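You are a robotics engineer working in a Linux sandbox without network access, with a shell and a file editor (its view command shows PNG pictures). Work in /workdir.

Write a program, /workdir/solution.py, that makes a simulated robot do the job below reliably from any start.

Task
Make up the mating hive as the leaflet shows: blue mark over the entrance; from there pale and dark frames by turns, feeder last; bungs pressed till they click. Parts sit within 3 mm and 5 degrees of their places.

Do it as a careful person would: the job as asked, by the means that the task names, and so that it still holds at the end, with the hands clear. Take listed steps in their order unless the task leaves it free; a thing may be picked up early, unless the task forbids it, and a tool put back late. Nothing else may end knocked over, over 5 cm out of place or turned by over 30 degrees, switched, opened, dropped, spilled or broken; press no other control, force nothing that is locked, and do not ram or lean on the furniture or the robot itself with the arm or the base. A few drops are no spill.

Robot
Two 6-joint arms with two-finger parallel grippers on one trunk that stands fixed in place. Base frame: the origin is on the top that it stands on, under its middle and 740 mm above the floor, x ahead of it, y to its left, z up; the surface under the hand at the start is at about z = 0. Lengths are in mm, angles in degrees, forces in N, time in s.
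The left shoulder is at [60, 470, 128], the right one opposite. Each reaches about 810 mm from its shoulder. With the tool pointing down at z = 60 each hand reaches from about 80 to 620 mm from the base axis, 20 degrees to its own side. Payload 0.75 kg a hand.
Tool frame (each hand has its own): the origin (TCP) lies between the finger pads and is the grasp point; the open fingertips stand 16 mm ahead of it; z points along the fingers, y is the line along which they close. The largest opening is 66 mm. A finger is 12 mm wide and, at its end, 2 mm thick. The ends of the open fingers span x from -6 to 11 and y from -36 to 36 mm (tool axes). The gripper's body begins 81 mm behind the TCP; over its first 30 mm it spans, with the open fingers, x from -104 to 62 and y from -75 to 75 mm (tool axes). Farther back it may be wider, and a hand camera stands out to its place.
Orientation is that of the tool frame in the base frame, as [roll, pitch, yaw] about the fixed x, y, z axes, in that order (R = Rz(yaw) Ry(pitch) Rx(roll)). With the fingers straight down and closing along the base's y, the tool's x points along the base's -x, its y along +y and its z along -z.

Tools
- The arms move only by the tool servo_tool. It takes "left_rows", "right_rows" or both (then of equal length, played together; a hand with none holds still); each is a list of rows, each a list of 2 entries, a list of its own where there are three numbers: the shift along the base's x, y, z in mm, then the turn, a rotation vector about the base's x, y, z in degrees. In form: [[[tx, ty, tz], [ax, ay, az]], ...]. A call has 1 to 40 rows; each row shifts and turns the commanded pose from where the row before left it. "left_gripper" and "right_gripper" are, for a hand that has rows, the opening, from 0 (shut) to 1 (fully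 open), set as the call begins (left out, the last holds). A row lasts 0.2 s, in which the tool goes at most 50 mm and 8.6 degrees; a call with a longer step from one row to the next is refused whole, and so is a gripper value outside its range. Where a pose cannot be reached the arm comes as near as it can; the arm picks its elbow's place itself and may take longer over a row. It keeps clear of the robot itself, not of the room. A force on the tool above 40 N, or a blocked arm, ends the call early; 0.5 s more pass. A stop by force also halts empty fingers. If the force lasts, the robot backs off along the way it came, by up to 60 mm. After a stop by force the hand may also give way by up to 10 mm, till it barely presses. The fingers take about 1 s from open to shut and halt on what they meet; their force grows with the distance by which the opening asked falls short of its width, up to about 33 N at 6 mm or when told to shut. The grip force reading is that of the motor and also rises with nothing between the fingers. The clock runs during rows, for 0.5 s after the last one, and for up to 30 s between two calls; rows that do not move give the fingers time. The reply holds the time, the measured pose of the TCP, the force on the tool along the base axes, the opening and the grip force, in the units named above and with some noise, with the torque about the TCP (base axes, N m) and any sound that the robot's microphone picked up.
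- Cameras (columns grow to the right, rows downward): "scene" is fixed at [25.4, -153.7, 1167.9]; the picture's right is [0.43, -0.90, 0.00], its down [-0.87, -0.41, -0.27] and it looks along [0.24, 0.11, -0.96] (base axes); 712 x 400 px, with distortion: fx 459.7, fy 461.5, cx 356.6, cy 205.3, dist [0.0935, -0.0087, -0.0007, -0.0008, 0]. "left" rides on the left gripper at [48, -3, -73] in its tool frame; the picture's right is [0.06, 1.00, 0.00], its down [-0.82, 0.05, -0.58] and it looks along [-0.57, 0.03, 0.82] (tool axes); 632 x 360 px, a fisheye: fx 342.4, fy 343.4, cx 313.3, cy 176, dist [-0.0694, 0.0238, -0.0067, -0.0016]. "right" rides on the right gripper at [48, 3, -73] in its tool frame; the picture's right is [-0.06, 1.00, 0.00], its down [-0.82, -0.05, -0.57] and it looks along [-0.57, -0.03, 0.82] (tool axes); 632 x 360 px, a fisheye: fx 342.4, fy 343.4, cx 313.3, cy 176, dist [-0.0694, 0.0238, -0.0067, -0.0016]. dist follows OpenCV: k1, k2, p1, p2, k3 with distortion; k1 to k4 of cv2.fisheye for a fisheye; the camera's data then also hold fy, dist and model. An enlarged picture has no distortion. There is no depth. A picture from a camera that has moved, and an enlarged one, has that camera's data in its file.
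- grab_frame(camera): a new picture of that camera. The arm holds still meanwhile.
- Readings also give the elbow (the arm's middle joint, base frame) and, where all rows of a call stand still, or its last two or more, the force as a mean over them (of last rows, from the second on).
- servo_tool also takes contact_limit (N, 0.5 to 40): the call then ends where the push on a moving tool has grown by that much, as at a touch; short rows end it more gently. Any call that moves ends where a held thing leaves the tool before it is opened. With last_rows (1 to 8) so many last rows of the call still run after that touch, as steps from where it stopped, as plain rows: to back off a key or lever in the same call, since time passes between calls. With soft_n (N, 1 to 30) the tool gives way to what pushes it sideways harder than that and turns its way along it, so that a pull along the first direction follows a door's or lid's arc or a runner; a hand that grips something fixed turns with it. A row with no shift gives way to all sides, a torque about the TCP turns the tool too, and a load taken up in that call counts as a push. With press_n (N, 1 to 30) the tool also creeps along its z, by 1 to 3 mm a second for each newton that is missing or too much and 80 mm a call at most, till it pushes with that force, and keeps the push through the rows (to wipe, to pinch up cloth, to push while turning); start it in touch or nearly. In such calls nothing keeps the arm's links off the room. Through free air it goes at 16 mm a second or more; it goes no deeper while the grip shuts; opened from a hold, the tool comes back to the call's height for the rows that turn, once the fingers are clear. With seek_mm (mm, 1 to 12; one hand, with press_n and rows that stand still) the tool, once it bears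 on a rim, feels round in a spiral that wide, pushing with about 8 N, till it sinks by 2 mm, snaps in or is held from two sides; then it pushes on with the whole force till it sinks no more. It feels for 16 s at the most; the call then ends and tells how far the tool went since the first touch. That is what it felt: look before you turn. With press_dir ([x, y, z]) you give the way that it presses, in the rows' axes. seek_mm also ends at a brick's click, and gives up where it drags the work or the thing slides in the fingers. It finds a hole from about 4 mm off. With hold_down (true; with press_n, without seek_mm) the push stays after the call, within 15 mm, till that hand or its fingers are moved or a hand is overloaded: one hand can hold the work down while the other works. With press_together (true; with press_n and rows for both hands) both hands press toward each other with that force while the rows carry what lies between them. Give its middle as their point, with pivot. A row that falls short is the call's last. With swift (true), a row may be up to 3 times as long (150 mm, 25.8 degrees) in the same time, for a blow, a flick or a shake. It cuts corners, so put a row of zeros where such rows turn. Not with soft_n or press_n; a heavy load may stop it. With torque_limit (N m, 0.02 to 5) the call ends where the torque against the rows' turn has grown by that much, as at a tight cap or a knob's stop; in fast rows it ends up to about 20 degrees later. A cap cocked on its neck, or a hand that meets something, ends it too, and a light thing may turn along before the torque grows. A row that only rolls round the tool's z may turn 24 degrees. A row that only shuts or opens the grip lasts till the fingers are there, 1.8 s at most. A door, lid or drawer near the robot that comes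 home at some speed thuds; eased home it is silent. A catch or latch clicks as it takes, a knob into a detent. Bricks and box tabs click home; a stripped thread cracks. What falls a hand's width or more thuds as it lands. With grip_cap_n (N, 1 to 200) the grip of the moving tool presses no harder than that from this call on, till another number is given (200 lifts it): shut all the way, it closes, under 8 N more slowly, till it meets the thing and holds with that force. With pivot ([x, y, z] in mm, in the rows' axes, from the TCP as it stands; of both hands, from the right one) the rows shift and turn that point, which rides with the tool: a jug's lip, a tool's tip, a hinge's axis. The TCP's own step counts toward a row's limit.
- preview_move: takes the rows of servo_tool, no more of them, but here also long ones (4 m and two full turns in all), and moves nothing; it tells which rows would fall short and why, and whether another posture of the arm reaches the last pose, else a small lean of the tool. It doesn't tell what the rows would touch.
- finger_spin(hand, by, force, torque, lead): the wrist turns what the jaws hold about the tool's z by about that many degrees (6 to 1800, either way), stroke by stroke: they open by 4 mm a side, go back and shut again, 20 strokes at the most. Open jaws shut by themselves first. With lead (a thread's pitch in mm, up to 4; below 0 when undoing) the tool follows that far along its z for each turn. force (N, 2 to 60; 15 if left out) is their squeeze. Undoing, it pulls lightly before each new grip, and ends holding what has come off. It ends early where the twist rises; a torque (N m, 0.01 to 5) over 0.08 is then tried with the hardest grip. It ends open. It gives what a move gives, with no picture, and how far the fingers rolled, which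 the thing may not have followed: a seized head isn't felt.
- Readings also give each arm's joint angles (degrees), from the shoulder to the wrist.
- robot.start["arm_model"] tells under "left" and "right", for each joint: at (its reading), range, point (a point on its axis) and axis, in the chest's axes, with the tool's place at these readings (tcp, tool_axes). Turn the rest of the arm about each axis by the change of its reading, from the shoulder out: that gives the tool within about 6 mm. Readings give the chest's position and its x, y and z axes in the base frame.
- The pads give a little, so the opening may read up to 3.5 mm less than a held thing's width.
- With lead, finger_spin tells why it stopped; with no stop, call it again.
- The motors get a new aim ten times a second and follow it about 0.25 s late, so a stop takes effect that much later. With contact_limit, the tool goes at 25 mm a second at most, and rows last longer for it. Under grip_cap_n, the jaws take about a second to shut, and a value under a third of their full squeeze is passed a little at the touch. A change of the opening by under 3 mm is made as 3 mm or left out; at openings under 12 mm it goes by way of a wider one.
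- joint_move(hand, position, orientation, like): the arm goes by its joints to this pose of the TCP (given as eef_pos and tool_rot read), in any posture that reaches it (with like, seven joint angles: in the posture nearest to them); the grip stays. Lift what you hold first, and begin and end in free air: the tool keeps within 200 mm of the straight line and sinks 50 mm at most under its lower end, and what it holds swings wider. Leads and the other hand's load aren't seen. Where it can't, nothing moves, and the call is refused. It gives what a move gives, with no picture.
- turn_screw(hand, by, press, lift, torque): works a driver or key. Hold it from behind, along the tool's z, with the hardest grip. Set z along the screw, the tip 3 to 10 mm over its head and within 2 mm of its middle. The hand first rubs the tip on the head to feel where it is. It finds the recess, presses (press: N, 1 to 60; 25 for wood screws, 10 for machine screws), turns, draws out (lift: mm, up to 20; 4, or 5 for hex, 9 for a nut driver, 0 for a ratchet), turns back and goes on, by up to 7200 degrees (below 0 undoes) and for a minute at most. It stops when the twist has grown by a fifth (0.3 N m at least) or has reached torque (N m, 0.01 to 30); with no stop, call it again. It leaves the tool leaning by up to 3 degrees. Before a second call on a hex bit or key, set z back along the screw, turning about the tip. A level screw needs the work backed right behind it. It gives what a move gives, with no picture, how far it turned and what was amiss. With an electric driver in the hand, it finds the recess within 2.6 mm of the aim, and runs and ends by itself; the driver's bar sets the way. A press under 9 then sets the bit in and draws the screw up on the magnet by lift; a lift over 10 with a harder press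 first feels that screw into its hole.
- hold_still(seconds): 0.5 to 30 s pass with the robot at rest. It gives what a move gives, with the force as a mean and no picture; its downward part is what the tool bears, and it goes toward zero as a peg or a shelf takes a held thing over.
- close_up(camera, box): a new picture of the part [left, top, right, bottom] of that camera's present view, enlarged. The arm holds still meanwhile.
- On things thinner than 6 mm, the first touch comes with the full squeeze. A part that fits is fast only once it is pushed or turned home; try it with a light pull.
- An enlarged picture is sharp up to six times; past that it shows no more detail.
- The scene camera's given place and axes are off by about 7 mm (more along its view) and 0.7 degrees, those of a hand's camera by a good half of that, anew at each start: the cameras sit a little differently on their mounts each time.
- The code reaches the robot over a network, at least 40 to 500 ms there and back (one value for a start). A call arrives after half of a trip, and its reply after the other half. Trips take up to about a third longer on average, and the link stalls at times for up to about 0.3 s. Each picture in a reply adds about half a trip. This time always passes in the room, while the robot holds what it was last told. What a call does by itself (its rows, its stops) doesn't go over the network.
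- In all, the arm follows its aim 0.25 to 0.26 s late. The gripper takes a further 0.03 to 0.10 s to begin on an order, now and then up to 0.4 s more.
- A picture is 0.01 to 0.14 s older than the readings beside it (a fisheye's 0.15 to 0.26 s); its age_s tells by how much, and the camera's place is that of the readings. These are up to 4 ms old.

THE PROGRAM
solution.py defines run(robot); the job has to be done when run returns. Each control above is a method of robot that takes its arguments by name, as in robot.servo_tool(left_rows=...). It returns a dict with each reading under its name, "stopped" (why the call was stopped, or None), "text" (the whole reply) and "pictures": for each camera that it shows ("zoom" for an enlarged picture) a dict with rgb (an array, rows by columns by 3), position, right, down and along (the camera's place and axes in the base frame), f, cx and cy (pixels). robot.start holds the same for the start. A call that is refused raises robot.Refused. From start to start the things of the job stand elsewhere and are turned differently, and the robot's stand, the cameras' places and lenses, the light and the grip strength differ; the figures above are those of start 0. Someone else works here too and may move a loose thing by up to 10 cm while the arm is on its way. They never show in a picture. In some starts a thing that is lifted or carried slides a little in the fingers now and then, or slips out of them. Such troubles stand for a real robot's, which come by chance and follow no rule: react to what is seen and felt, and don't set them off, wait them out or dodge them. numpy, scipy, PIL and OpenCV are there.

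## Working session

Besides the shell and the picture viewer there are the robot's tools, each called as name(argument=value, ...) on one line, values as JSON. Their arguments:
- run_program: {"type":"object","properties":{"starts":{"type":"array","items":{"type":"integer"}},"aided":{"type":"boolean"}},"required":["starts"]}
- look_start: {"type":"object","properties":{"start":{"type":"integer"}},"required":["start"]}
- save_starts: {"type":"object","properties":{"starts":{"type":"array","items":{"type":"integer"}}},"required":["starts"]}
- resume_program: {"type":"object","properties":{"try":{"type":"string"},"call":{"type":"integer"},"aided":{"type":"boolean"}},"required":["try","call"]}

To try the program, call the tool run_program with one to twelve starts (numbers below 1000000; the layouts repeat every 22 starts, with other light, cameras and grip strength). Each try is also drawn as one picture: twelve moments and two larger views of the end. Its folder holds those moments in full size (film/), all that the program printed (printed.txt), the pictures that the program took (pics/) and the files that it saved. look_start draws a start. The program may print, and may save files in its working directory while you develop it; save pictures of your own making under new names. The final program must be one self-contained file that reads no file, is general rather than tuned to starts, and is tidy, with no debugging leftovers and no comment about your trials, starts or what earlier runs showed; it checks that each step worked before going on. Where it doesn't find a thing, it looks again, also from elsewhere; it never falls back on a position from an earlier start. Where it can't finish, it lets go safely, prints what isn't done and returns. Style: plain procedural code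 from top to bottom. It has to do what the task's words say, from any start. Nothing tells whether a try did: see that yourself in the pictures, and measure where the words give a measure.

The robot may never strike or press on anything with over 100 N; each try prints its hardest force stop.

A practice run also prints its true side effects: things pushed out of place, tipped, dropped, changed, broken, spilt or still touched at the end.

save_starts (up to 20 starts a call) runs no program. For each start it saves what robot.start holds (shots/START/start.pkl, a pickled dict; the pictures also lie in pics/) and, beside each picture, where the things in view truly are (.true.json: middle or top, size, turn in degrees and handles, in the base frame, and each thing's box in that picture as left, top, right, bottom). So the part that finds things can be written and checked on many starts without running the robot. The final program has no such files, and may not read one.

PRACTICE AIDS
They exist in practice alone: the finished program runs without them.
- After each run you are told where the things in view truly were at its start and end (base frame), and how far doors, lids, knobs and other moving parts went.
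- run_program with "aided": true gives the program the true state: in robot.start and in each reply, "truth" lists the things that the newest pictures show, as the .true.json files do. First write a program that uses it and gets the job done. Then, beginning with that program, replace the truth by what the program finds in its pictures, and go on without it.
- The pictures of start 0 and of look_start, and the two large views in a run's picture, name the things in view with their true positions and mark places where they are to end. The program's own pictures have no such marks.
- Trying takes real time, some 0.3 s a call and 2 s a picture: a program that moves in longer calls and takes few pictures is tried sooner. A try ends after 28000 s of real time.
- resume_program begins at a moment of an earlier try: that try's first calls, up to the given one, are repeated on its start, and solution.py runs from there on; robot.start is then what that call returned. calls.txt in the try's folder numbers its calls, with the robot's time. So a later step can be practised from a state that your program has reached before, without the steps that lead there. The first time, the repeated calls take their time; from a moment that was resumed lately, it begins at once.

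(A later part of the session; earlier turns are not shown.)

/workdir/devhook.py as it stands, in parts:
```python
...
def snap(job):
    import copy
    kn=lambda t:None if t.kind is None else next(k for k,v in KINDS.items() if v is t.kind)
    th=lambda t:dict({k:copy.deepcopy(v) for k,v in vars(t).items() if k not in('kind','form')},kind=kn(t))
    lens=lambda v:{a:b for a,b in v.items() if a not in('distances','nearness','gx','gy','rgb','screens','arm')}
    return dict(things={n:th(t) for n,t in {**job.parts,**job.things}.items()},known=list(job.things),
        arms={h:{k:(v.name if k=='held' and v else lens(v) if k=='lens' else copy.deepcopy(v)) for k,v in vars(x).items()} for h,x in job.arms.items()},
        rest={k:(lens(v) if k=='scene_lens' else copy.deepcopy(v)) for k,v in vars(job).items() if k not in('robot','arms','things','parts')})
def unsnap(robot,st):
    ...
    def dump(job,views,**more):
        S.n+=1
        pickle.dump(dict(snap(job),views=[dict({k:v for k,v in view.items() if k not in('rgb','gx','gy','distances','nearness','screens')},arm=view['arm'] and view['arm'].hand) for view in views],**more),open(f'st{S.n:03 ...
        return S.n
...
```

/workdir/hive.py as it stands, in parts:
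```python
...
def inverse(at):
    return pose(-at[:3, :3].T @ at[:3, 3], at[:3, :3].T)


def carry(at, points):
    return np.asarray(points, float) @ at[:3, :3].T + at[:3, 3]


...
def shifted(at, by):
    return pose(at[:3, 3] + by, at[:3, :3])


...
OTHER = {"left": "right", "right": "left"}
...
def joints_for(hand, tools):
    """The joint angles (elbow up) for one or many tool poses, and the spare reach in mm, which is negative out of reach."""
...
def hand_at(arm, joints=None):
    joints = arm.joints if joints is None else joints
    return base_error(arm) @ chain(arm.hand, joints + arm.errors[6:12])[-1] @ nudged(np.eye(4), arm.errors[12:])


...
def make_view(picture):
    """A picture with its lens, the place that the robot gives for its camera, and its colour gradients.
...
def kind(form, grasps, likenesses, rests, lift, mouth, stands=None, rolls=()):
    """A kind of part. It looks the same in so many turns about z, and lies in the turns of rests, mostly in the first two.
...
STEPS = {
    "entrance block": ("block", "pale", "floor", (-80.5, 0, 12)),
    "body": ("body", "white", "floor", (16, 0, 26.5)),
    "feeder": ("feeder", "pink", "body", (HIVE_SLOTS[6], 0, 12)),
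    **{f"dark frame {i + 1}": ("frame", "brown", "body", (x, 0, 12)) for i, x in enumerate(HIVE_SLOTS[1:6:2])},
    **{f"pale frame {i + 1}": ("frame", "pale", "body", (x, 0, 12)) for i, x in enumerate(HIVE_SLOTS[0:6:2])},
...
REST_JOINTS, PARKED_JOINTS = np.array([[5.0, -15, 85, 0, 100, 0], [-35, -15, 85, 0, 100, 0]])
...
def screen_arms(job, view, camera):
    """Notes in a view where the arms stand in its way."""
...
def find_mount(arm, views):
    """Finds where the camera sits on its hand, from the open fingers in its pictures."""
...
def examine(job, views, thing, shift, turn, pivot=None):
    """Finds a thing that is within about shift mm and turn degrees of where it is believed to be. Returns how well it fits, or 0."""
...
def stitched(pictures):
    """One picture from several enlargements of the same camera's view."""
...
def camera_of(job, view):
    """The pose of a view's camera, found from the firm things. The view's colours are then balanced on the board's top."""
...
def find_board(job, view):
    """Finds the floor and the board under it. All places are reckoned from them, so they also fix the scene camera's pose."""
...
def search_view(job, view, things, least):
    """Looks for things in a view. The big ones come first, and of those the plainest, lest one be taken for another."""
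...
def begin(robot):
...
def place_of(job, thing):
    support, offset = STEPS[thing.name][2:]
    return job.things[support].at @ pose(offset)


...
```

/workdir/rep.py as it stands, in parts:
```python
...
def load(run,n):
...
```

View /workdir/v/a1.jpg

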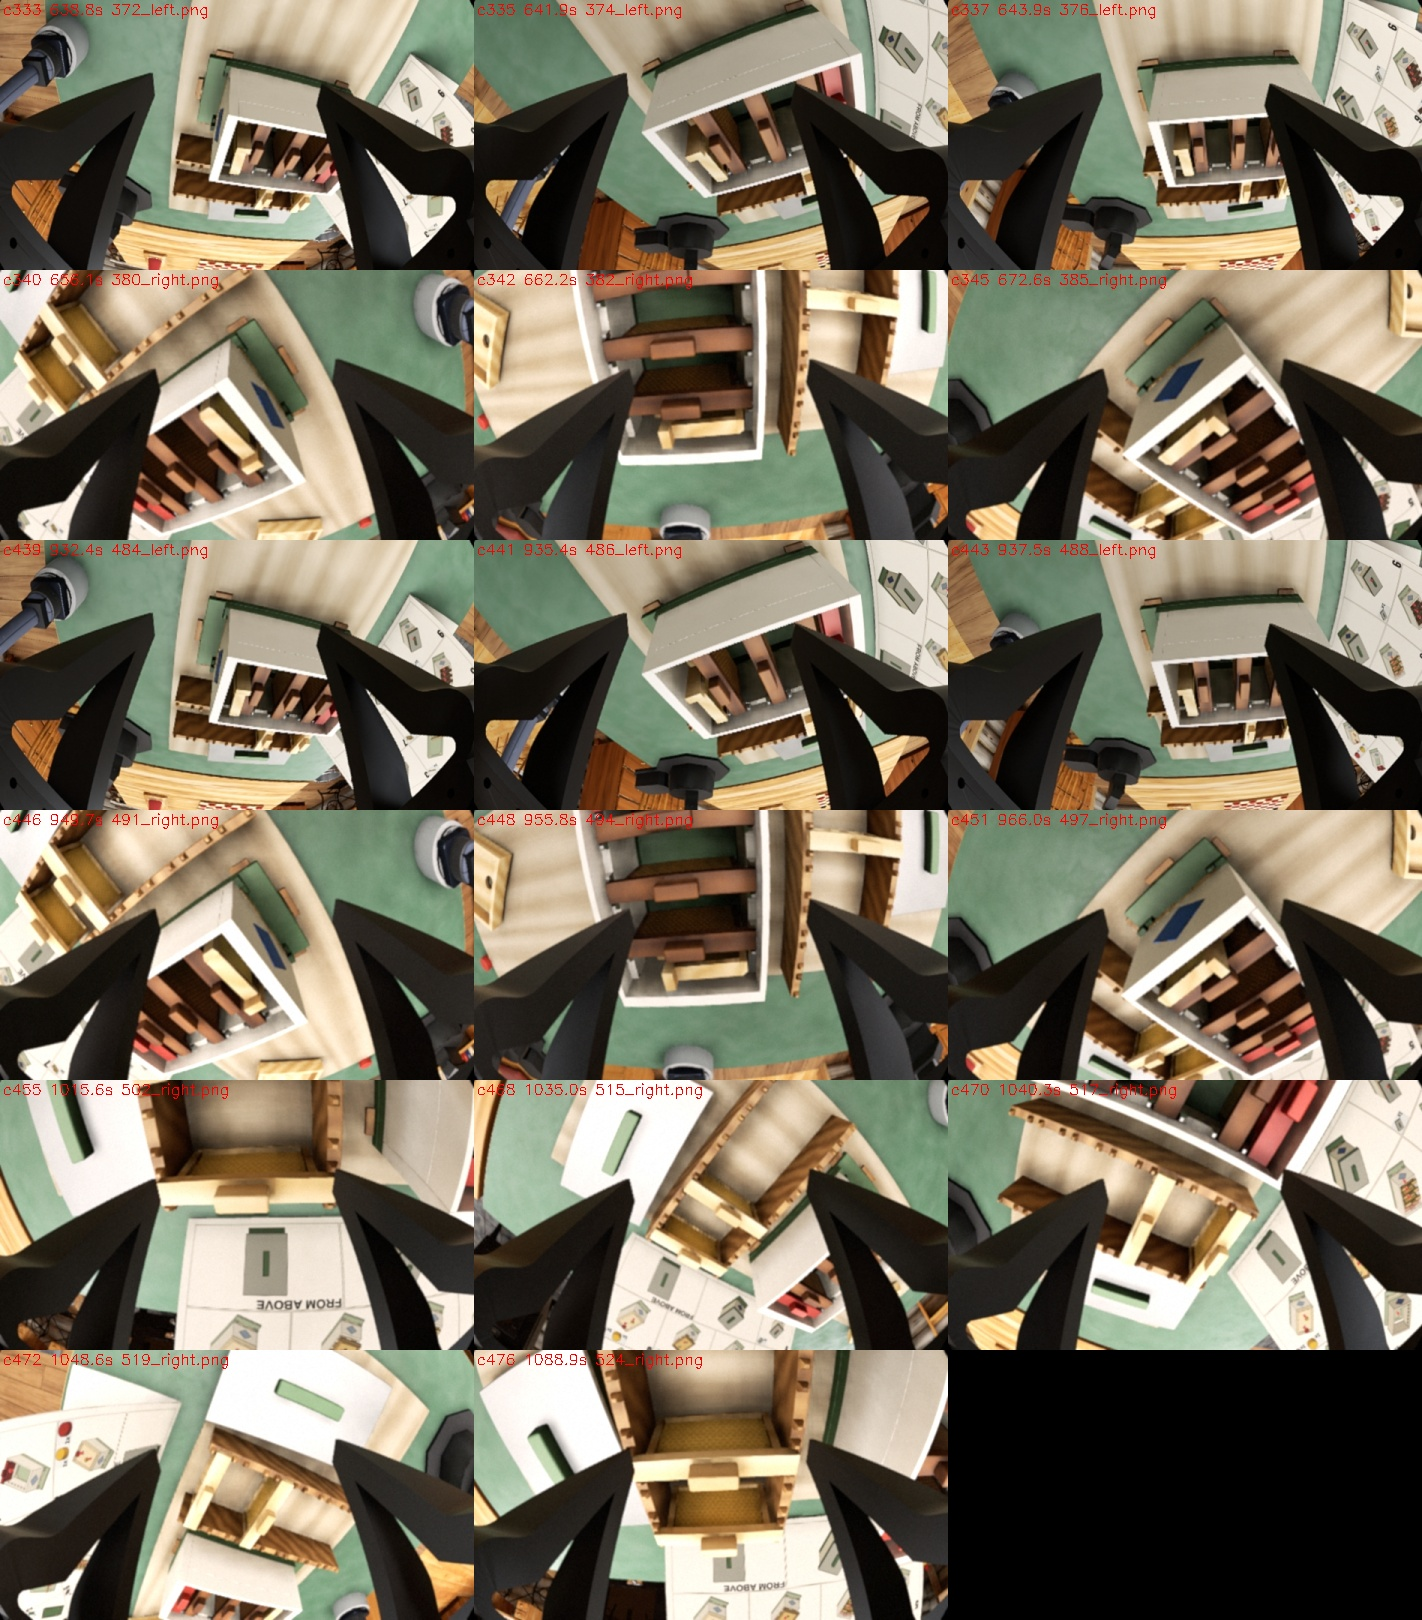

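save_starts(starts=[235])

```text
shots/235: start.pkl, pics/000_scene.true.json, pics/000_right.true.json, pics/000_left.true.json
```

```bash
cd /workdir; cat src/c_arms.py; sed -n 1,94p src/g_plan.py; grep -h "FALLEN" runs/03[6-9]*/log.txt runs/04*/log.txt | cut -c1-150; grep -l FALLEN runs/03[6-9]*/log.txt runs/04*/log.txt; cat x10.py
```

```text
# ---------------------------------------------------------------------------
# The arms' kinematics. Joint angles are in degrees, and the left arm mirrors the right one.
# ---------------------------------------------------------------------------

OTHER = {"left": "right", "right": "left"}
MIRROR = {"left": -1, "right": 1}
UPPER_ARM, UPPER_ARM_BEND, FOREARM, WRIST_TO_TCP = np.hypot(60, 300), np.arctan2(60, 300), 300.0, 200.0
LINKS = ((0, 0, 0), (0, 0, 0), (60, 0, 300), (0, 0, FOREARM), (0, 0, 0), (0, 0, WRIST_TO_TCP))
JOINT_RANGE = np.array([[-175, 175], [-104, 70], [2, 178], [-175, 175], [-105, 126], [-175, 175]], float)


def shoulder(hand):
    return np.array([60.0, -470.0 * MIRROR[hand], 128.0])


def chain(hand, joints):
    """The pose of each link; the last one is the tool's."""
    at, links = pose(shoulder(hand)), []
    for axis, angle, link in zip("zyyzyz", joints, LINKS):
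        at = at @ pose(link, spin(axis, angle * (MIRROR[hand] if axis == "z" else 1)))
        links.append(at)
    return links


def jacobian(hand, joints, point):
    """The twist at a point of the tool for one degree of each joint."""
    links = np.array(chain(hand, joints))
    axes = np.where(np.array([axis == "z" for axis in "zyyzyz"])[:, None], MIRROR[hand] * links[:, :3, 2], links[:, :3, 1])
    return np.c_[np.cross(axes, point - links[:, :3, 3]), axes].T * DEG


def joints_for(hand, tools):
    """The joint angles (elbow up) for one or many tool poses, and the spare reach in mm, which is negative out of reach."""
    x, y, z = np.moveaxis(tools[..., :3, 3] - WRIST_TO_TCP * tools[..., :3, 2] - shoulder(hand), -1, 0)
    heading, far = np.arctan2(y, x), np.sqrt(x * x + y * y + z * z)
    bend = np.arccos(np.clip((far ** 2 - UPPER_ARM ** 2 - FOREARM ** 2) / (2 * UPPER_ARM * FOREARM), -1, 1))
    lean = np.arctan2(np.hypot(x, y), z) - np.arctan2(FOREARM * np.sin(bend), UPPER_ARM + FOREARM * np.cos(bend))
    rest = spin("y", -(lean + bend) / DEG) @ spin("z", -heading / DEG) @ tools[..., :3, :3]
    sign = MIRROR[hand]
    joints = np.stack([sign * heading, lean - UPPER_ARM_BEND, bend + UPPER_ARM_BEND, sign * np.arctan2(rest[..., 1, 2], rest[..., 0, 2]),
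                       np.arccos(np.clip(rest[..., 2, 2], -1, 1)), sign * np.arctan2(rest[..., 2, 1], -rest[..., 2, 0])], -1) / DEG
    leeway = np.minimum(joints - JOINT_RANGE[:, 0], JOINT_RANGE[:, 1] - joints).min(-1) - 5
    return joints, np.minimum.reduce([UPPER_ARM + FOREARM - far, 3 * leeway, 3 * (joints[..., 4] - 15), np.hypot(x, y) - 80])


def hand_turn(heading, lean=0.0):
    """The tool pointing down with its camera looking toward the heading, then leaning its fingers that way by lean."""
    return spin("z", heading) @ spin("y", -lean) @ np.diag([-1.0, 1, -1])


# ---------------------------------------------------------------------------
# Where a hand truly is. The readings are off by errors in the arm's base, its joints and its
# tool; these 18 numbers are learnt from sightings, in which the hand's camera finds its own pose.
# ---------------------------------------------------------------------------

ERROR_DOUBT = np.r_[spread((16, 16, 4), (0.4, 0.4, 1.3)), np.full(6, 3.0), spread(4, 0.5)]


def base_error(arm):
    return nudged(np.eye(4), arm.errors[:6])


def hand_at(arm, joints=None):
    joints = arm.joints if joints is None else joints
    return base_error(arm) @ chain(arm.hand, joints + arm.errors[6:12])[-1] @ nudged(np.eye(4), arm.errors[12:])


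def joints_to(arm, hands):
    """The readings at which the hand truly has these poses, and the spare reach."""
    joints, spare = joints_for(arm.hand, inverse(base_error(arm)) @ hands @ inverse(nudged(np.eye(4), arm.errors[12:])))
    return joints - arm.errors[6:12], spare


def error_slopes(arm, joints):
    """The camera's pose at these readings, and its twist for a unit of each error."""
    hand = hand_at(arm, joints)
    camera = hand @ arm.mount
    slopes = np.zeros((6, 18))
    slopes[:, 6:12] = jacobian(arm.hand, joints + arm.errors[6:12], carry(inverse(base_error(arm)), camera[:3, 3]))
    for first, frame in ((0, np.eye(4)), (12, hand)):
        slopes[:3, first:first + 3] = slopes[3:, first + 3:first + 6] = frame[:3, :3]
        slopes[:3, first + 3:first + 6] = np.cross(frame[:3, :3].T, camera[:3, 3] - frame[:3, 3]).T
    return camera, slopes


def learn_errors(arm):
    """Fits the errors to all sightings; the newest counts most, and one that disagrees with the rest counts little."""
    for _ in range(5):
        normal, pull = np.diag(ERROR_DOUBT ** -2), -arm.errors * ERROR_DOUBT ** -2
        for age, (joints, seen, covariance) in enumerate(reversed(arm.sightings)):
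            camera, slopes = error_slopes(arm, joints)
            miss = twist_to(seen, camera)
            weight = np.linalg.inv(covariance + np.diag(spread(0.2, 0.05) ** 2) * (16 if age else 1))
            weight /= 1 + (miss @ weight @ miss / 20 if age else 0)
            normal, pull = normal + slopes.T @ weight @ slopes, pull + slopes.T @ weight @ miss
        arm.errors = arm.errors + np.linalg.solve(normal, pull)
    arm.covariance = np.linalg.inv(normal)


# ---------------------------------------------------------------------------
# Planning: clear routes, places to look from, and which hand holds a part how.
# ---------------------------------------------------------------------------

APPROACH = 55.0
CRUISING_HEIGHT = 140.0
REST_JOINTS, PARKED_JOINTS = np.array([[5.0, -15, 85, 0, 100, 0], [-35, -15, 85, 0, 100, 0]])


def known(job, but=()):
    return [(thing.form, thing.at) for name, thing in job.things.items() if name not in but]


def obstacles(job, but=()):
    fixed = [(TABLE, np.eye(4)), (MAST, np.eye(4))]
    fixed += [(ARM_FOOT, base_error(arm) @ pose(shoulder(hand) * (1, 1, 0))) for hand, arm in job.arms.items()]
    if "board" in job.things:
        fixed.append((LEAFLET_ROOM, job.things["board"].at))
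    return fixed + known(job, but)


def hand_shapes(arm, at, width=None):
    held = [(arm.held.form, at @ arm.grip)] if arm.held else []
    return [(fingers(round(arm.width if width is None else width)), at), (PALM, at)] + held


def arm_shapes(arm, joints=None):
    """The upper arm, the forearm, the hand and what it holds."""
    joints = arm.joints if joints is None else joints
    links = base_error(arm) @ chain(arm.hand, joints + arm.errors[6:12])
    return [(UPPER_ARM_LINK, links[1]), (FOREARM_LINK, links[2])] + hand_shapes(arm, hand_at(arm, joints))


def room_around(job, arm, joints, enough=20.0):
    """How far the arm is from the things, and, with a wider berth, from the other arm."""
    shapes = arm_shapes(arm, joints)
    things = apart(shapes[1:], obstacles(job, but=[arm.held.name] if arm.held else []), enough)
    return min(things, apart(shapes, arm_shapes(job.arms[OTHER[arm.hand]]), enough + 25) - 25)


def within_reach(arm, at):
    """The joints for a pose of the hand, drawn toward the shoulder as far as the reach asks; none, if that doesn't help."""
    inward = unit((shoulder(arm.hand) - carry(at, (0, 0, -WRIST_TO_TCP))) * (1, 1, 0))
    options, spare = joints_to(arm, np.array([shifted(at, inward * by) for by in range(0, 200, 20)]))
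    return list(options[spare > 8][:1])


def upward(arm, joints):
    """The way up in the hand's axes, for one or many sets of joints."""
    _, lean, bend, twist, flex, roll = np.moveaxis(joints + arm.errors[6:12], -1, 0)
    return (spin("y", lean + bend) @ spin("z", MIRROR[arm.hand] * twist) @ spin("y", flex) @ spin("z", MIRROR[arm.hand] * roll))[..., 2, :]


def corners_between(arm, start, goal, random):
    """Joints by way of which an arm might go: the ends, level postures at several heights between them, and stray ones."""
    corners = [start, goal]
    for joints, up in zip(np.linspace(start, goal, 7), np.linspace(upward(arm, start), upward(arm, goal), 7)):
        at = hand_at(arm, joints)
        level = Rotation.align_vectors([(0, 0, 1)], [at[:3, :3] @ up])[0].as_rotvec()
        for height in (0, 25, 45, 65, 90, 120, 170):
            corners += within_reach(arm, nudged(at, np.r_[0, 0, height, level]))
    strays = np.linspace(start, goal, 200) + random.normal(size=(200, 6)) * (20, 15, 25, 20, 20, 40) - (0, 10, 10, 0, 0, 0)
    strays = np.clip(strays, (-100, -60, 25, -100, 25, -165), (130, 60, 150, 100, 115, 165))
    return np.array(corners + list(strays[upward(arm, strays)[:, 2] < -0.6]))


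def carrying_costs(arm, corners):
    """For the leg between each two corners, how many times dearer it is for holding a part high or tilted."""
    heights = np.array([hand_at(arm, joints)[2, 3] for joints in corners])
    ends, ups = upward(arm, corners[:2]), upward(arm, (corners[:, None] + corners) / 2)
    tilts = (np.arccos(np.clip(ups @ ends.T, -1, 1)).sum(-1) - np.arccos(min(ends[0] @ ends[1], 1))) / DEG / 2
    at_corners = np.maximum(heights - heights[:2].min(), 0) / 30 + (tilts.diagonal() / 8) ** 2
    return 1 + (at_corners[:, None] + at_corners) / 2 + (tilts / 8) ** 2


def route(job, arm, goal, berth=20.0):
    """Corners in joint space by which the arm gets to the goal, giving everything this berth or, failing that, half of it.

    An empty hand keeps above all loose things, and a part is carried low and level."""
    random = np.random.default_rng(len(arm.sightings))
    corners = corners_between(arm, arm.joints, goal, random)
    ends = [(hand_at(arm, joints), room_around(job, arm, joints)) for joints in corners[:2]]
    lengths = np.abs(corners[:, None] - corners) @ (9, 9, 6, 3, 4, 2)

    def roomy(joints):
        at = hand_at(arm, joints)
        high = at[2, 3] >= min([CRUISING_HEIGHT] + [end[2, 3] - 10 + 0.5 * np.linalg.norm((at - end)[:2, 3]) for end, _ in ends])
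        return (high or arm.held) and room_around(job, arm, joints) >= min([berth] + [room - 1.5 + 0.12 * sum(gap(at, end)) for end, room in ends])

    @cache
    def clear(a, b):
        between = np.linspace(corners[a], corners[b], int(lengths[a, b] / 25) + 2)[1:]
[ 242 c100] FALLEN entrance block [39, 40, 41, 42, 43, 44, 45] ([221.0, 167.0, 17.0], 'tilt', 1)
[ 424 c199] FALLEN feeder [64, 65, 66, 67] ([366.0, -222.0, 56.0], 'tilt', 1)
[ 579 c278] FALLEN dark frame 1 [84, 85, 86, 87, 88, 89, 90] ([321.0, -52.0, 73.0], 'tilt', 79)
[ 699 c320] FALLEN dark frame 1 [116, 117, 118, 119, 120, 121, 122] ([321.0, -52.0, 74.0], 'tilt', 79)
[ 815 c357] FALLEN dark frame 1 [141, 142, 143, 144, 145, 146, 147] False
[ 911 c386] FALLEN dark frame 1 [159, 160, 161, 162, 163, 164, 165] False
[1132 c438] FALLEN dark frame 1 [199, 200, 201, 202, 203, 204, 205] ([321.0, -52.0, 74.0], 'tilt', 79)
[1378 c567] FALLEN pale frame 1 [240, 241, 242, 243, 244, 245, 246] ([306.0, -84.0, 174.0], 'tilt', 15)
[1590 c686] FALLEN pale frame 2 [269, 270, 271, 272, 273, 274, 275] ([355.0, -48.0, 95.0], 'tilt', 3)
[2022 c923] FALLEN roof [318, 319, 320, 321] ([393.0, -183.0, 122.0], 'tilt', 47)
[ 260 c109] FALLEN entrance block [36, 37, 38, 39, 40, 41, 42] ([284.0, 116.0, 17.0], 'tilt', 2)
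[ 457 c216] FALLEN feeder [61, 62, 63, 64] ([402.0, -217.0, 63.0], 'tilt', 79)
[ 689 c343] FALLEN dark frame 1 [88, 89, 90, 91, 92, 93, 94] ([372.0, -39.0, 28.0], 'tilt', 86)
[ 840 c392] FALLEN dark frame 1 [128, 129, 130, 131, 132, 133, 134] ([371.0, -39.0, 29.0], 'tilt', 87)
[ 969 c430] FALLEN dark frame 1 [155, 156, 157, 158, 159, 160, 161] False
[1259 c570] FALLEN pale frame 1 [201, 202, 203, 204, 205, 206, 207] False
[1367 c601] FALLEN pale frame 1 [219, 220, 221, 222, 223, 224, 225] False
[1460 c632] FALLEN pale frame 1 [237, 238, 239, 240, 241, 242, 243] False
[1554 c654] FALLEN pale frame 1 [257, 258, 259, 260] False
[1649 c684] FALLEN pale frame 1 [272, 273, 274, 275, 276, 277, 278] False
[1851 c739] FALLEN pale frame 1 [312, 313, 314, 315, 316, 317, 318] False
[1998 c801] FALLEN pale frame 1 [333, 334, 335, 336, 337, 338, 339] False
[2213 c850] FALLEN pale frame 1 [374, 375, 376, 377, 378, 379, 380] False
[2407 c887] FALLEN pale frame 1 [408, 409, 410, 411, 412, 413, 414] False
[2602 c940] FALLEN pale frame 1 [448, 449, 450, 451, 452, 453, 454] False
[3492 c1452] FALLEN roof [541, 542, 543, 544, 545, 546, 547] ([392.0, -42.0, 169.0], 'tilt', 0)
[ 299 c141] FALLEN feeder [44, 45, 46, 47] ([378.0, -231.0, 89.0], 'tilt', 53)
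[ 446 c218] FALLEN dark frame 1 [62, 63, 64, 65, 66] False
[ 601 c290] FALLEN dark frame 2 [85, 86, 87, 88] ([375.0, -216.0, 63.0], 'tilt', 79)
[ 988 c506] FALLEN pale frame 2 [129, 130, 131, 132, 133, 134, 135] ([377.0, -52.0, 95.0], 'tilt', 4)
[1267 c659] FALLEN yellow bung [165, 166, 167, 168, 169, 170, 171] False
[1521 c785] FALLEN red bung [196, 197, 198, 199, 200, 201, 202] ([361.0, -17.0, 154.0], 'tilt', 179)
[ 327 c122] FALLEN entrance block [64, 65, 66, 67, 68, 69, 70] ([194.0, 123.0, 6.0], 'tilt', 86)
[ 633 c297] FALLEN feeder [102, 103, 104, 105] ([389.0, -217.0, 63.0], 'tilt', 1)
[ 783 c372] FALLEN dark frame 1 [122, 123, 124, 125, 126, 127, 128] False
[ 978 c418] FALLEN dark frame 1 [165, 166, 167, 168, 169, 170, 171] ([396.0, -36.0, 29.0], 'tilt', 87)
[1087 c455] FALLEN dark frame 1 [192, 193, 194, 195, 196, 197, 198] ([396.0, -36.0, 29.0], 'tilt', 87)
[1333 c582] FALLEN pale frame 1 [236, 237, 238, 239, 240, 241, 242] False
[1467 c629] FALLEN pale frame 1 [264, 265, 266, 267, 268, 269, 270] ([312.0, -39.0, 76.0], 'tilt', 79)
[1583 c670] FALLEN pale frame 1 [296, 297, 298, 299, 300, 301, 302] ([312.0, -39.0, 75.0], 'tilt', 79)
[1697 c708] FALLEN pale frame 1 [323, 324, 325, 326, 327, 328, 329] False
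[1874 c752] FALLEN pale frame 1 [360, 361, 362, 363, 364, 365, 366] False
[2086 c807] FALLEN pale frame 1 [400, 401, 402, 403, 404, 405, 406] False
[2222 c859] FALLEN pale frame 1 [423, 424, 425, 426, 427, 428, 429] ([311.0, -42.0, 75.0], 'tilt', 79)
[2360 c917] FALLEN pale frame 2 [453, 454, 455, 456, 457, 458, 459] ([362.0, -42.0, 92.0], 'tilt', 1)
[2884 c1198] FALLEN roof [511, 512, 513, 514, 515] ([398.0, -205.0, 73.0], 'tilt', 38)
[  60 c353] FALLEN dark frame 1 [8, 9, 10, 11, 12, 13, 14] ([372.0, -39.0, 28.0], 'tilt', 86)
[ 235 c444] FALLEN dark frame 1 [38, 39, 40, 41, 42, 43, 44] ([371.0, -40.0, 29.0], 'tilt', 88)
[  60 c287] FALLEN dark frame 1 [8, 9, 10, 11, 12, 13, 14] ([321.0, -52.0, 73.0], 'tilt', 79)
[ 244 c386] FALLEN dark frame 1 [38, 39, 40, 41, 42, 43, 44] ([229.0, -45.0, 28.0], 'tilt', 94)
[  68 c795] FALLEN red bung [8, 9, 10, 11, 12, 13, 14] ([361.0, -18.0, 153.0], 'tilt', 179)
[ 209 c56] FALLEN entrance block [26, 27, 28, 29] False
[ 283 c76] FALLEN entrance block [38, 39, 40, 41] False
[1470 c695] FALLEN red bung [138, 139, 140, 141, 142, 143, 144] ([477.0, -45.0, 154.0], 'tilt', 179)
[ 580 c237] FALLEN dark frame 3 [62, 63, 64, 65] ([467.0, -222.0, 56.0], 'tilt', 0)
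runs/038_start46/log.txt
runs/038_start53/log.txt
runs/038_start61/log.txt
runs/038_start78/log.txt
runs/039_start53/log.txt
runs/040_start46/log.txt
runs/041_start61/log.txt
runs/043_start111/log.txt
runs/043_start115/log.txt
runs/043_start133/log.txt
# practice only: lets go of some parts once on their way, records views and truth, then tries the normal recovery
def run(robot):
    import time,pickle
    S=hook(robot,4600); rng=np.random.default_rng(int(abs(robot.start['pictures']['scene']['f'])*1000)); S.T=[]; S.drops=[]
    frames=[n for n in STEPS if STEPS[n][0] in('frame','feeder')]
    S.todo=set(rng.permutation(frames)[:4])|set(rng.permutation(['entrance block','inner cover','yellow bung','red bung','roof'])[:2])
    @S.wrap('travel')
    def _(old,job,arm,goal):
        t=arm.held
        if not t or t.name not in S.todo: return old(job,arm,goal)
        S.todo.remove(t.name); S.drops.append(t.name)
        C=route(job,arm,goal); P=np.concatenate([np.linspace(a,b,30) for a,b in zip(C,C[1:])])
        L=np.cumsum(np.linalg.norm(np.diff([hand_at(arm,q)[:2,3] for q in P],axis=0),axis=1)); share=rng.uniform(0.02,0.98)
        drive(job,arm,P[:np.searchsorted(L,share*L[-1])+2],28)
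        say('DROP',t.name,round(share,2),carry(hand_at(arm)@arm.grip,t.kind.middle).round())
        set_opening(job,arm,min(arm.width+8,66)); robot.hold_still(seconds=1); set_opening(job,arm,0)
        raise Mishap('let go on purpose')
    @S.wrap('hand_view')
    def _(old,*a,**k):
        v=old(*a,**k); S.T+=list(S.last.get('truth') or []); return v
    @S.wrap('seek_nearby')
    def _(old,job,overview,t,least):
        if least<0.25: raise KeyError('not found')
        pickle.dump(dict(snap(job),calls=S.calls),open(f"ck_seek{S.calls}.pkl",'wb'))
        S.T=list(robot.grab_frame(camera='scene').get('truth') or []); S.fallen_views=None; old(job,overview,t,least)
        if S.fallen_views: pickle.dump(dict(truth=S.T,board=S.board,ns=S.fallen_views,name=t.name),open(f'landed{S.fallen_views[0]:03d}.pkl','wb'))
    T=list(robot.start.get('truth') or []); job=begin(robot); survey(job)
    S.board=np.array(next((x['centre'] for x in T if x['name']=='hive work board'),np.round(job.things['board'].at[:3,3]/25)*25))*(1,1,0)
    calibrate(job); out=[]
    for name in STEPS:
        if name not in job.parts: continue
        try:
            install(job,job.parts[name])
            if name in S.drops or S.moves>2: out.append(f'{name} ok{S.moves}')
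        except (Mishap,robot.Refused,KeyError) as e:
            say('GAVEUP',name,e); out.append(name+': '+str(e)[:30]); stand_down(job)
            if name=='body': break
            for n in('inner cover','yellow bung','red bung') if name=='inner cover' else (name,): job.parts.pop(n,0)
    stand_down(job); print(out,round(time.time()-S.t0))
```

```bash
cd /workdir; cat > off235.py <<'E'
# practice only: rebuilds the job of 046_start235 after its slip from the recorded pictures
from rep import *
import os
D='runs/046_start235'
L=[l.split() for l in open(D+'/calls.txt')]
FILES=dict(zip([int(l[0]) for l in L if l[3] in('grab_frame','close_up')],sorted((f for f in glob.glob('/workdir/'+D+'/pics/*.png') if not os.path.basename(f).startswith('000_')),key=lambda f:int(os.path.basename(f).split('_')[0]))))
pic=lambda c:dict(json.load(open(FILES[c][:-3]+'json')),rgb=cv2.imread(FILES[c])[...,::-1])
def hv(job,c):
    arm=job.arms['left' if 'left' in FILES[c] else 'right']; v=make_view(pic(c)); job.arms[OTHER[arm.hand]].joints=PARKED_JOINTS
    arm.joints=joints_for(arm.hand,v['given']@inverse(arm.given_mount))[0]
    return screen_arms(job,dict(v,arm=arm,joints=arm.joints),hand_at(arm)@arm.mount)
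def sv(job,c):
    for a in job.arms.values(): a.joints=PARKED_JOINTS
    return screen_arms(job,dict(make_view(stitched([pic(k) for k in range(c,c+9)])),arm=None),job.scene_camera)
def get():
    class R:
        def preview_move(s,**k): return {'text':''}
    return unsnap(R(),pickle.load(open('/workdir/job235.pkl','rb')))
if __name__=='__main__':
    job=begin(SimpleNamespace(start=pickle.load(open('shots/235/start.pkl','rb')))); C=sorted(FILES); v=sv(job,C[0]); print(find_board(job,v)); search_view(job,v,job.parts.values(),.3)
    print([(c,FILES[c][-9:]) for c in C[9:22]])
    for h,arm in job.arms.items():
        views=[arm.lens]
        for c in [c for c in C[9:22] if h in FILES[c]]:
            views.append(hv(job,c))
            if len(views)<4: find_mount(arm,views)
            examine(job,[views[-1]],job.things['floor'],(1,1,.2),(.1,.1,.5))
            if len(arm.sightings)==5: break
    for n in list(STEPS)[:6]:
        t=job.things[n]=job.parts[n]; t.at=place_of(job,t); t.done=True; t.firm=n=='body'
    t=job.things.pop('pale frame 1'); t.home=t.at; t.at=shifted(place_of(job,t),(0,-40,97)); job.mark_seen=True
    for c in (333,335,337,340,342,345): camera_of(job,hv(job,c))
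    print({n:carry(t.at,t.kind.middle if t.kind else (0,0,0)).round().tolist() for n,t in job.things.items()},[len(a.sightings) for a in job.arms.values()])
    pickle.dump(snap(job),open('job235.pkl','wb'))
E
export OMP_NUM_THREADS=1 OPENBLAS_NUM_THREADS=1; timeout 200 python3 off235.py; python3 - <<'E'
import glob,pickle
for f in sorted(glob.glob('runs/03[6-9]*/landed*.pkl')):
    d=pickle.load(open(f,'rb'))
    if 'frame' in d['name'] or 'feeder' in d['name']:
        T={(t['name'],tuple(t['centre']),t['yaw'],t.get('tilt')) for t in d['truth'] if 'frame' in t['name'] and (t.get('tilt') or 0)>2}
        print(f[5:],d['name'],d['ns'][0],len(d['ns']),d['board'][:2],[(n[:5],*c,y,t) for n,c,y,t in T])
E
```

```text
True
[(17, '_left.png'), (19, '_left.png'), (21, '_left.png'), (23, '_left.png'), (25, '_left.png'), (28, 'right.png'), (30, 'right.png'), (32, 'right.png'), (34, 'right.png'), (37, 'right.png'), (42, '_left.png'), (44, '_left.png'), (52, '_left.png')]
{'board': [380.0, -51.0, 0.0], 'floor': [379.0, -51.0, 28.0], 'feeder': [473.0, -50.0, 92.0], 'dark frame 1': [343.0, -51.0, 92.0], 'dark frame 2': [395.0, -51.0, 92.0], 'dark frame 3': [447.0, -51.0, 92.0], 'pale frame 2': [423.0, -226.0, 56.0], 'pale frame 3': [507.0, -225.0, 56.0], 'roof': [440.0, -384.0, 32.0], 'body': [395.0, -51.0, 86.0], 'inner cover': [459.0, 327.0, 26.0], 'entrance block': [298.0, -52.0, 28.0], 'yellow bung': [203.0, 335.0, 10.0], 'red bung': [268.0, 401.0, 12.0]} [8, 8]
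037_start47/landed070.pkl feeder 70 5 [375. -50.] [('frame', 446.0, -49.0, 76.0, -84.0, 79)]
037_start47/landed145.pkl dark frame 1 145 5 [375. -50.] [('frame', 446.0, -49.0, 76.0, -84.0, 79)]
037_start47/landed167.pkl dark frame 2 167 3 [375. -50.] [('frame', 446.0, -49.0, 76.0, -84.0, 79), ('dark ', 359.0, -247.0, 57.0, -25.0, 24)]
037_start47/landed264.pkl dark frame 3 264 4 [375. -50.] [('frame', 439.0, -43.0, 76.0, -72.0, 79), ('dark ', 461.0, -227.0, 64.0, -90.0, 79), ('pale ', 423.0, -227.0, 59.0, -85.0, 4)]
037_start47/landed314.pkl pale frame 1 314 4 [375. -50.] [('frame', 439.0, -43.0, 76.0, -72.0, 79), ('pale ', 224.0, -255.0, 51.0, -81.0, 71), ('pale ', 423.0, -227.0, 59.0, -85.0, 4), ('dark ', 474.0, -227.0, 63.0, -154.0, 79)]
037_start47/landed376.pkl pale frame 2 376 3 [375. -50.] [('pale ', 423.0, -230.0, 64.0, -85.0, 79), ('pale ', 224.0, -255.0, 51.0, -81.0, 71), ('dark ', 471.0, -228.0, 63.0, -146.0, 79), ('frame', 439.0, -43.0, 76.0, -72.0, 79)]
037_start47/landed454.pkl pale frame 3 454 5 [375. -50.] [('pale ', 224.0, -255.0, 51.0, -81.0, 71), ('pale ', 441.0, -87.0, 174.0, -92.0, 14), ('frame', 439.0, -43.0, 76.0, -72.0, 79), ('pale ', 413.0, -230.0, 64.0, -92.0, 79), ('dark ', 492.0, -225.0, 17.0, -168.0, 88)]
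037_start54/landed093.pkl feeder 93 5 [325. -50.] [('frame', 403.0, -42.0, 76.0, -90.0, 79)]
037_start54/landed164.pkl dark frame 1 164 5 [325. -50.] [('dark ', 340.0, -49.0, 29.0, -173.0, 88), ('frame', 412.0, -43.0, 76.0, -88.0, 79)]
037_start54/landed232.pkl dark frame 2 232 5 [325. -50.] [('dark ', 350.0, -54.0, 92.0, 69.0, 75), ('frame', 412.0, -43.0, 76.0, -88.0, 79), ('dark ', 339.0, -47.0, 29.0, -174.0, 88)]
037_start54/landed358.pkl dark frame 3 358 3 [325. -50.] [('dark ', 350.0, -54.0, 92.0, 69.0, 75), ('dark ', 392.0, -218.0, 63.0, -28.0, 79), ('frame', 412.0, -43.0, 76.0, -88.0, 79), ('dark ', 339.0, -47.0, 29.0, -174.0, 88)]
037_start54/landed433.pkl pale frame 1 433 5 [325. -50.] [('pale ', 267.0, -48.0, 76.0, -95.0, 79), ('dark ', 392.0, -218.0, 63.0, -28.0, 79), ('frame', 412.0, -43.0, 76.0, -88.0, 79), ('dark ', 339.0, -47.0, 29.0, -174.0, 88), ('dark ', 350.0, -54.0, 92.0, 69.0, 75)]
037_start54/landed530.pkl pale frame 2 530 5 [325. -50.] [('pale ', 226.0, -145.0, 52.0, 172.0, 180), ('dark ', 350.0, -55.0, 92.0, 69.0, 75), ('dark ', 340.0, -48.0, 29.0, -174.0, 88), ('pale ', 263.0, -52.0, 76.0, -90.0, 79), ('dark ', 428.0, -224.0, 17.0, -13.0, 88), ('pale ', 465.0, -223.0, 63.0, -86.0, 32), ('frame', 412.0, -45.0, 76.0, -86.0, 79)]
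037_start54/landed631.pkl pale frame 3 631 3 [325. -50.] [('pale ', 361.0, -223.0, 29.0, 11.0, 91), ('pale ', 226.0, -145.0, 52.0, 172.0, 180), ('dark ', 350.0, -55.0, 92.0, 69.0, 75), ('dark ', 340.0, -48.0, 29.0, -174.0, 88), ('pale ', 263.0, -52.0, 76.0, -90.0, 79), ('dark ', 428.0, -224.0, 17.0, -13.0, 88), ('frame', 412.0, -45.0, 76.0, -86.0, 79)]
037_start63/landed095.pkl feeder 95 5 [325.   0.] [('frame', 496.0, -72.0, 50.0, -165.0, 11)]
037_start63/landed140.pkl dark frame 1 140 5 [325.   0.] [('frame', 496.0, -72.0, 50.0, -165.0, 11), ('dark ', 223.0, -86.0, 64.0, -5.0, 79)]
037_start63/landed210.pkl dark frame 2 210 5 [325.   0.] [('dark ', 322.0, -181.0, 64.0, -82.0, 79), ('frame', 496.0, -72.0, 50.0, -165.0, 11), ('dark ', 223.0, -86.0, 64.0, -5.0, 79)]
037_start63/landed339.pkl dark frame 3 339 5 [325.   0.] [('dark ', 322.0, -181.0, 64.0, -82.0, 79), ('dark ', 390.0, -167.0, 65.0, -30.0, 81), ('dark ', 223.0, -86.0, 64.0, -5.0, 79), ('frame', 496.0, -72.0, 50.0, -165.0, 11)]
037_start63/landed451.pkl pale frame 1 451 5 [325.   0.] [('dark ', 322.0, -181.0, 64.0, -82.0, 79), ('frame', 496.0, -72.0, 50.0, -165.0, 11), ('dark ', 223.0, -86.0, 64.0, -5.0, 79), ('dark ', 390.0, -167.0, 65.0, -30.0, 81), ('pale ', 260.0, -6.0, 137.0, -89.0, 50)]
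037_start63/landed523.pkl pale frame 2 523 5 [325.   0.] [('frame', 496.0, -72.0, 50.0, -165.0, 11), ('dark ', 223.0, -86.0, 64.0, -5.0, 79), ('dark ', 353.0, -170.0, 38.0, -7.0, 76), ('pale ', 258.0, -4.0, 76.0, -91.0, 79), ('dark ', 266.0, -181.0, 17.0, -15.0, 88), ('pale ', 317.0, -179.0, 30.0, -16.0, 78)]
037_start63/landed604.pkl pale frame 3 604 3 [325.   0.] [('frame', 496.0, -72.0, 50.0, -165.0, 11), ('frame', 496.0, -72.0, 50.0, -164.0, 11), ('dark ', 223.0, -86.0, 64.0, -5.0, 79), ('dark ', 353.0, -170.0, 38.0, -6.0, 76), ('pale ', 258.0, -4.0, 76.0, -91.0, 79), ('dark ', 266.0, -181.0, 17.0, -15.0, 88), ('pale ', 318.0, -179.0, 30.0, -16.0, 79), ('pale ', 317.0, -179.0, 30.0, -16.0, 78), ('dark ', 353.0, -169.0, 38.0, -6.0, 76)]
037_start79/landed076.pkl feeder 76 3 [375. -50.] [('frame', 373.0, -231.0, 64.0, -105.0, 79)]
037_start79/landed122.pkl dark frame 1 122 5 [375. -50.] [('frame', 373.0, -231.0, 64.0, -105.0, 79)]
037_start79/landed144.pkl dark frame 2 144 5 [375. -50.] [('dark ', 442.0, -135.0, 64.0, -12.0, 79), ('frame', 384.0, -234.0, 64.0, -152.0, 79)]
037_start79/landed198.pkl dark frame 3 198 3 [375. -50.] [('dark ', 466.0, -219.0, 61.0, -165.0, 79), ('frame', 385.0, -234.0, 64.0, -155.0, 79), ('dark ', 442.0, -135.0, 64.0, -12.0, 79)]
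037_start79/landed292.pkl pale frame 1 292 5 [375. -50.] [('pale ', 341.0, -218.0, 60.0, -112.0, 80), ('dark ', 466.0, -219.0, 61.0, -165.0, 79), ('dark ', 442.0, -135.0, 64.0, -12.0, 79), ('frame', 387.0, -233.0, 64.0, -156.0, 79)]
037_start79/landed348.pkl pale frame 2 348 3 [375. -50.] [('pale ', 316.0, -219.0, 53.0, -121.0, 109), ('dark ', 442.0, -135.0, 64.0, -12.0, 79), ('frame', 385.0, -235.0, 18.0, 177.0, 90), ('pale ', 501.0, -226.0, 56.0, -90.0, 4), ('dark ', 469.0, -218.0, 61.0, -162.0, 79), ('pale ', 391.0, -239.0, 54.0, -2.0, 122)]
037_start79/landed420.pkl pale frame 3 420 4 [375. -50.] [('dark ', 442.0, -135.0, 64.0, -12.0, 79), ('pale ', 307.0, -217.0, 55.0, -127.0, 113), ('pale ', 450.0, -231.0, 60.0, 15.0, 115), ('frame', 371.0, -235.0, 18.0, 176.0, 90), ('dark ', 494.0, -223.0, 17.0, -173.0, 88), ('pale ', 381.0, -238.0, 54.0, 0.0, 120)]
038_start46/landed064.pkl feeder 64 4 [375. -50.] []
038_start46/landed084.pkl dark frame 1 84 7 [375. -50.] [('dark ', 333.0, -55.0, 74.0, 15.0, 79)]
038_start46/landed116.pkl dark frame 1 116 7 [375. -50.] [('dark ', 333.0, -55.0, 74.0, 15.0, 79)]
038_start46/landed141.pkl dark frame 1 141 7 [375. -50.] [('dark ', 333.0, -55.0, 74.0, 15.0, 79)]
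038_start46/landed159.pkl dark frame 1 159 7 [375. -50.] [('dark ', 333.0, -55.0, 74.0, 15.0, 79)]
038_start46/landed199.pkl dark frame 1 199 7 [375. -50.] [('dark ', 333.0, -55.0, 74.0, 15.0, 79)]
038_start46/landed240.pkl pale frame 1 240 7 [375. -50.] [('dark ', 333.0, -55.0, 74.0, 14.0, 79), ('pale ', 317.0, -86.0, 174.0, -90.0, 15)]
038_start46/landed269.pkl pale frame 2 269 7 [375. -50.] [('dark ', 357.0, -51.0, 29.0, -13.0, 88), ('pale ', 366.0, -51.0, 94.0, 91.0, 3)]
038_start53/landed061.pkl feeder 61 4 [375. -50.] [('frame', 399.0, -223.0, 64.0, -90.0, 79)]
038_start53/landed088.pkl dark frame 1 88 7 [375. -50.] [('dark ', 371.0, -45.0, 29.0, 158.0, 88)]
038_start53/landed128.pkl dark frame 1 128 7 [375. -50.] [('dark ', 371.0, -45.0, 29.0, 158.0, 88)]
038_start53/landed155.pkl dark frame 1 155 7 [375. -50.] [('dark ', 371.0, -45.0, 29.0, 158.0, 88)]
038_start53/landed201.pkl pale frame 1 201 7 [375. -50.] [('dark ', 371.0, -45.0, 29.0, 158.0, 88), ('pale ', 311.0, -44.0, 84.0, 88.0, 103)]
038_start53/landed219.pkl pale frame 1 219 7 [375. -50.] [('dark ', 371.0, -45.0, 29.0, 158.0, 88), ('pale ', 311.0, -44.0, 84.0, 88.0, 103)]
038_start53/landed237.pkl pale frame 1 237 7 [375. -50.] [('dark ', 371.0, -45.0, 29.0, 158.0, 88), ('pale ', 311.0, -44.0, 84.0, 88.0, 103)]
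038_start53/landed257.pkl pale frame 1 257 4 [375. -50.] [('dark ', 371.0, -45.0, 29.0, 158.0, 88), ('pale ', 311.0, -44.0, 84.0, 88.0, 103)]
038_start53/landed272.pkl pale frame 1 272 7 [375. -50.] [('dark ', 371.0, -45.0, 29.0, 158.0, 88), ('pale ', 311.0, -44.0, 84.0, 88.0, 103)]
038_start53/landed312.pkl pale frame 1 312 7 [375. -50.] [('dark ', 371.0, -45.0, 29.0, 158.0, 88), ('pale ', 311.0, -44.0, 84.0, 88.0, 103)]
038_start53/landed333.pkl pale frame 1 333 7 [375. -50.] [('pale ', 311.0, -45.0, 85.0, 91.0, 103), ('dark ', 371.0, -45.0, 29.0, 158.0, 88)]
038_start53/landed374.pkl pale frame 1 374 7 [375. -50.] [('pale ', 311.0, -45.0, 85.0, 91.0, 103), ('dark ', 371.0, -45.0, 29.0, 158.0, 88)]
038_start53/landed408.pkl pale frame 1 408 7 [375. -50.] [('pale ', 311.0, -45.0, 85.0, 91.0, 103), ('dark ', 371.0, -45.0, 29.0, 158.0, 88)]
038_start53/landed448.pkl pale frame 1 448 7 [375. -50.] [('pale ', 311.0, -45.0, 85.0, 91.0, 103), ('dark ', 371.0, -45.0, 29.0, 158.0, 88)]
038_start61/landed044.pkl feeder 44 4 [375. -50.] [('frame', 367.0, -230.0, 89.0, -67.0, 53)]
038_start61/landed062.pkl dark frame 1 62 5 [375. -50.] [('pale ', 422.0, -226.0, 59.0, -86.0, 3), ('dark ', 260.0, -229.0, 60.0, -74.0, 7)]
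038_start61/landed085.pkl dark frame 2 85 4 [375. -50.] [('pale ', 428.0, -226.0, 59.0, -79.0, 3), ('dark ', 364.0, -216.0, 64.0, -14.0, 79)]
038_start61/landed129.pkl pale frame 2 129 7 [375. -50.] [('pale ', 367.0, -52.0, 94.0, 92.0, 4)]
038_start78/landed102.pkl feeder 102 4 [375. -50.] []
038_start78/landed122.pkl dark frame 1 122 7 [375. -50.] [('dark ', 397.0, -46.0, 29.0, 159.0, 88)]
038_start78/landed165.pkl dark frame 1 165 7 [375. -50.] [('dark ', 397.0, -46.0, 29.0, 159.0, 88)]
038_start78/landed192.pkl dark frame 1 192 7 [375. -50.] [('dark ', 397.0, -46.0, 29.0, 159.0, 88)]
038_start78/landed236.pkl pale frame 1 236 7 [375. -50.] [('dark ', 397.0, -46.0, 29.0, 159.0, 88), ('pale ', 314.0, -52.0, 76.0, -90.0, 79)]
038_start78/landed264.pkl pale frame 1 264 7 [375. -50.] [('pale ', 315.0, -50.0, 76.0, -91.0, 79), ('dark ', 397.0, -46.0, 29.0, 159.0, 88)]
038_start78/landed296.pkl pale frame 1 296 7 [375. -50.] [('pale ', 315.0, -50.0, 76.0, -91.0, 79), ('dark ', 397.0, -46.0, 29.0, 159.0, 88)]
038_start78/landed323.pkl pale frame 1 323 7 [375. -50.] [('pale ', 315.0, -50.0, 76.0, -91.0, 79), ('dark ', 397.0, -46.0, 29.0, 159.0, 88)]
038_start78/landed360.pkl pale frame 1 360 7 [375. -50.] [('pale ', 315.0, -50.0, 76.0, -91.0, 79), ('dark ', 397.0, -46.0, 29.0, 159.0, 88)]
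038_start78/landed400.pkl pale frame 1 400 7 [375. -50.] [('pale ', 315.0, -50.0, 76.0, -91.0, 79), ('dark ', 397.0, -46.0, 29.0, 159.0, 88)]
038_start78/landed423.pkl pale frame 1 423 7 [375. -50.] [('dark ', 397.0, -47.0, 29.0, 159.0, 88), ('pale ', 314.0, -54.0, 76.0, -91.0, 79)]
038_start78/landed453.pkl pale frame 2 453 7 [375. -50.] [('dark ', 397.0, -47.0, 29.0, 159.0, 88), ('pale ', 314.0, -54.0, 76.0, -91.0, 79)]
```

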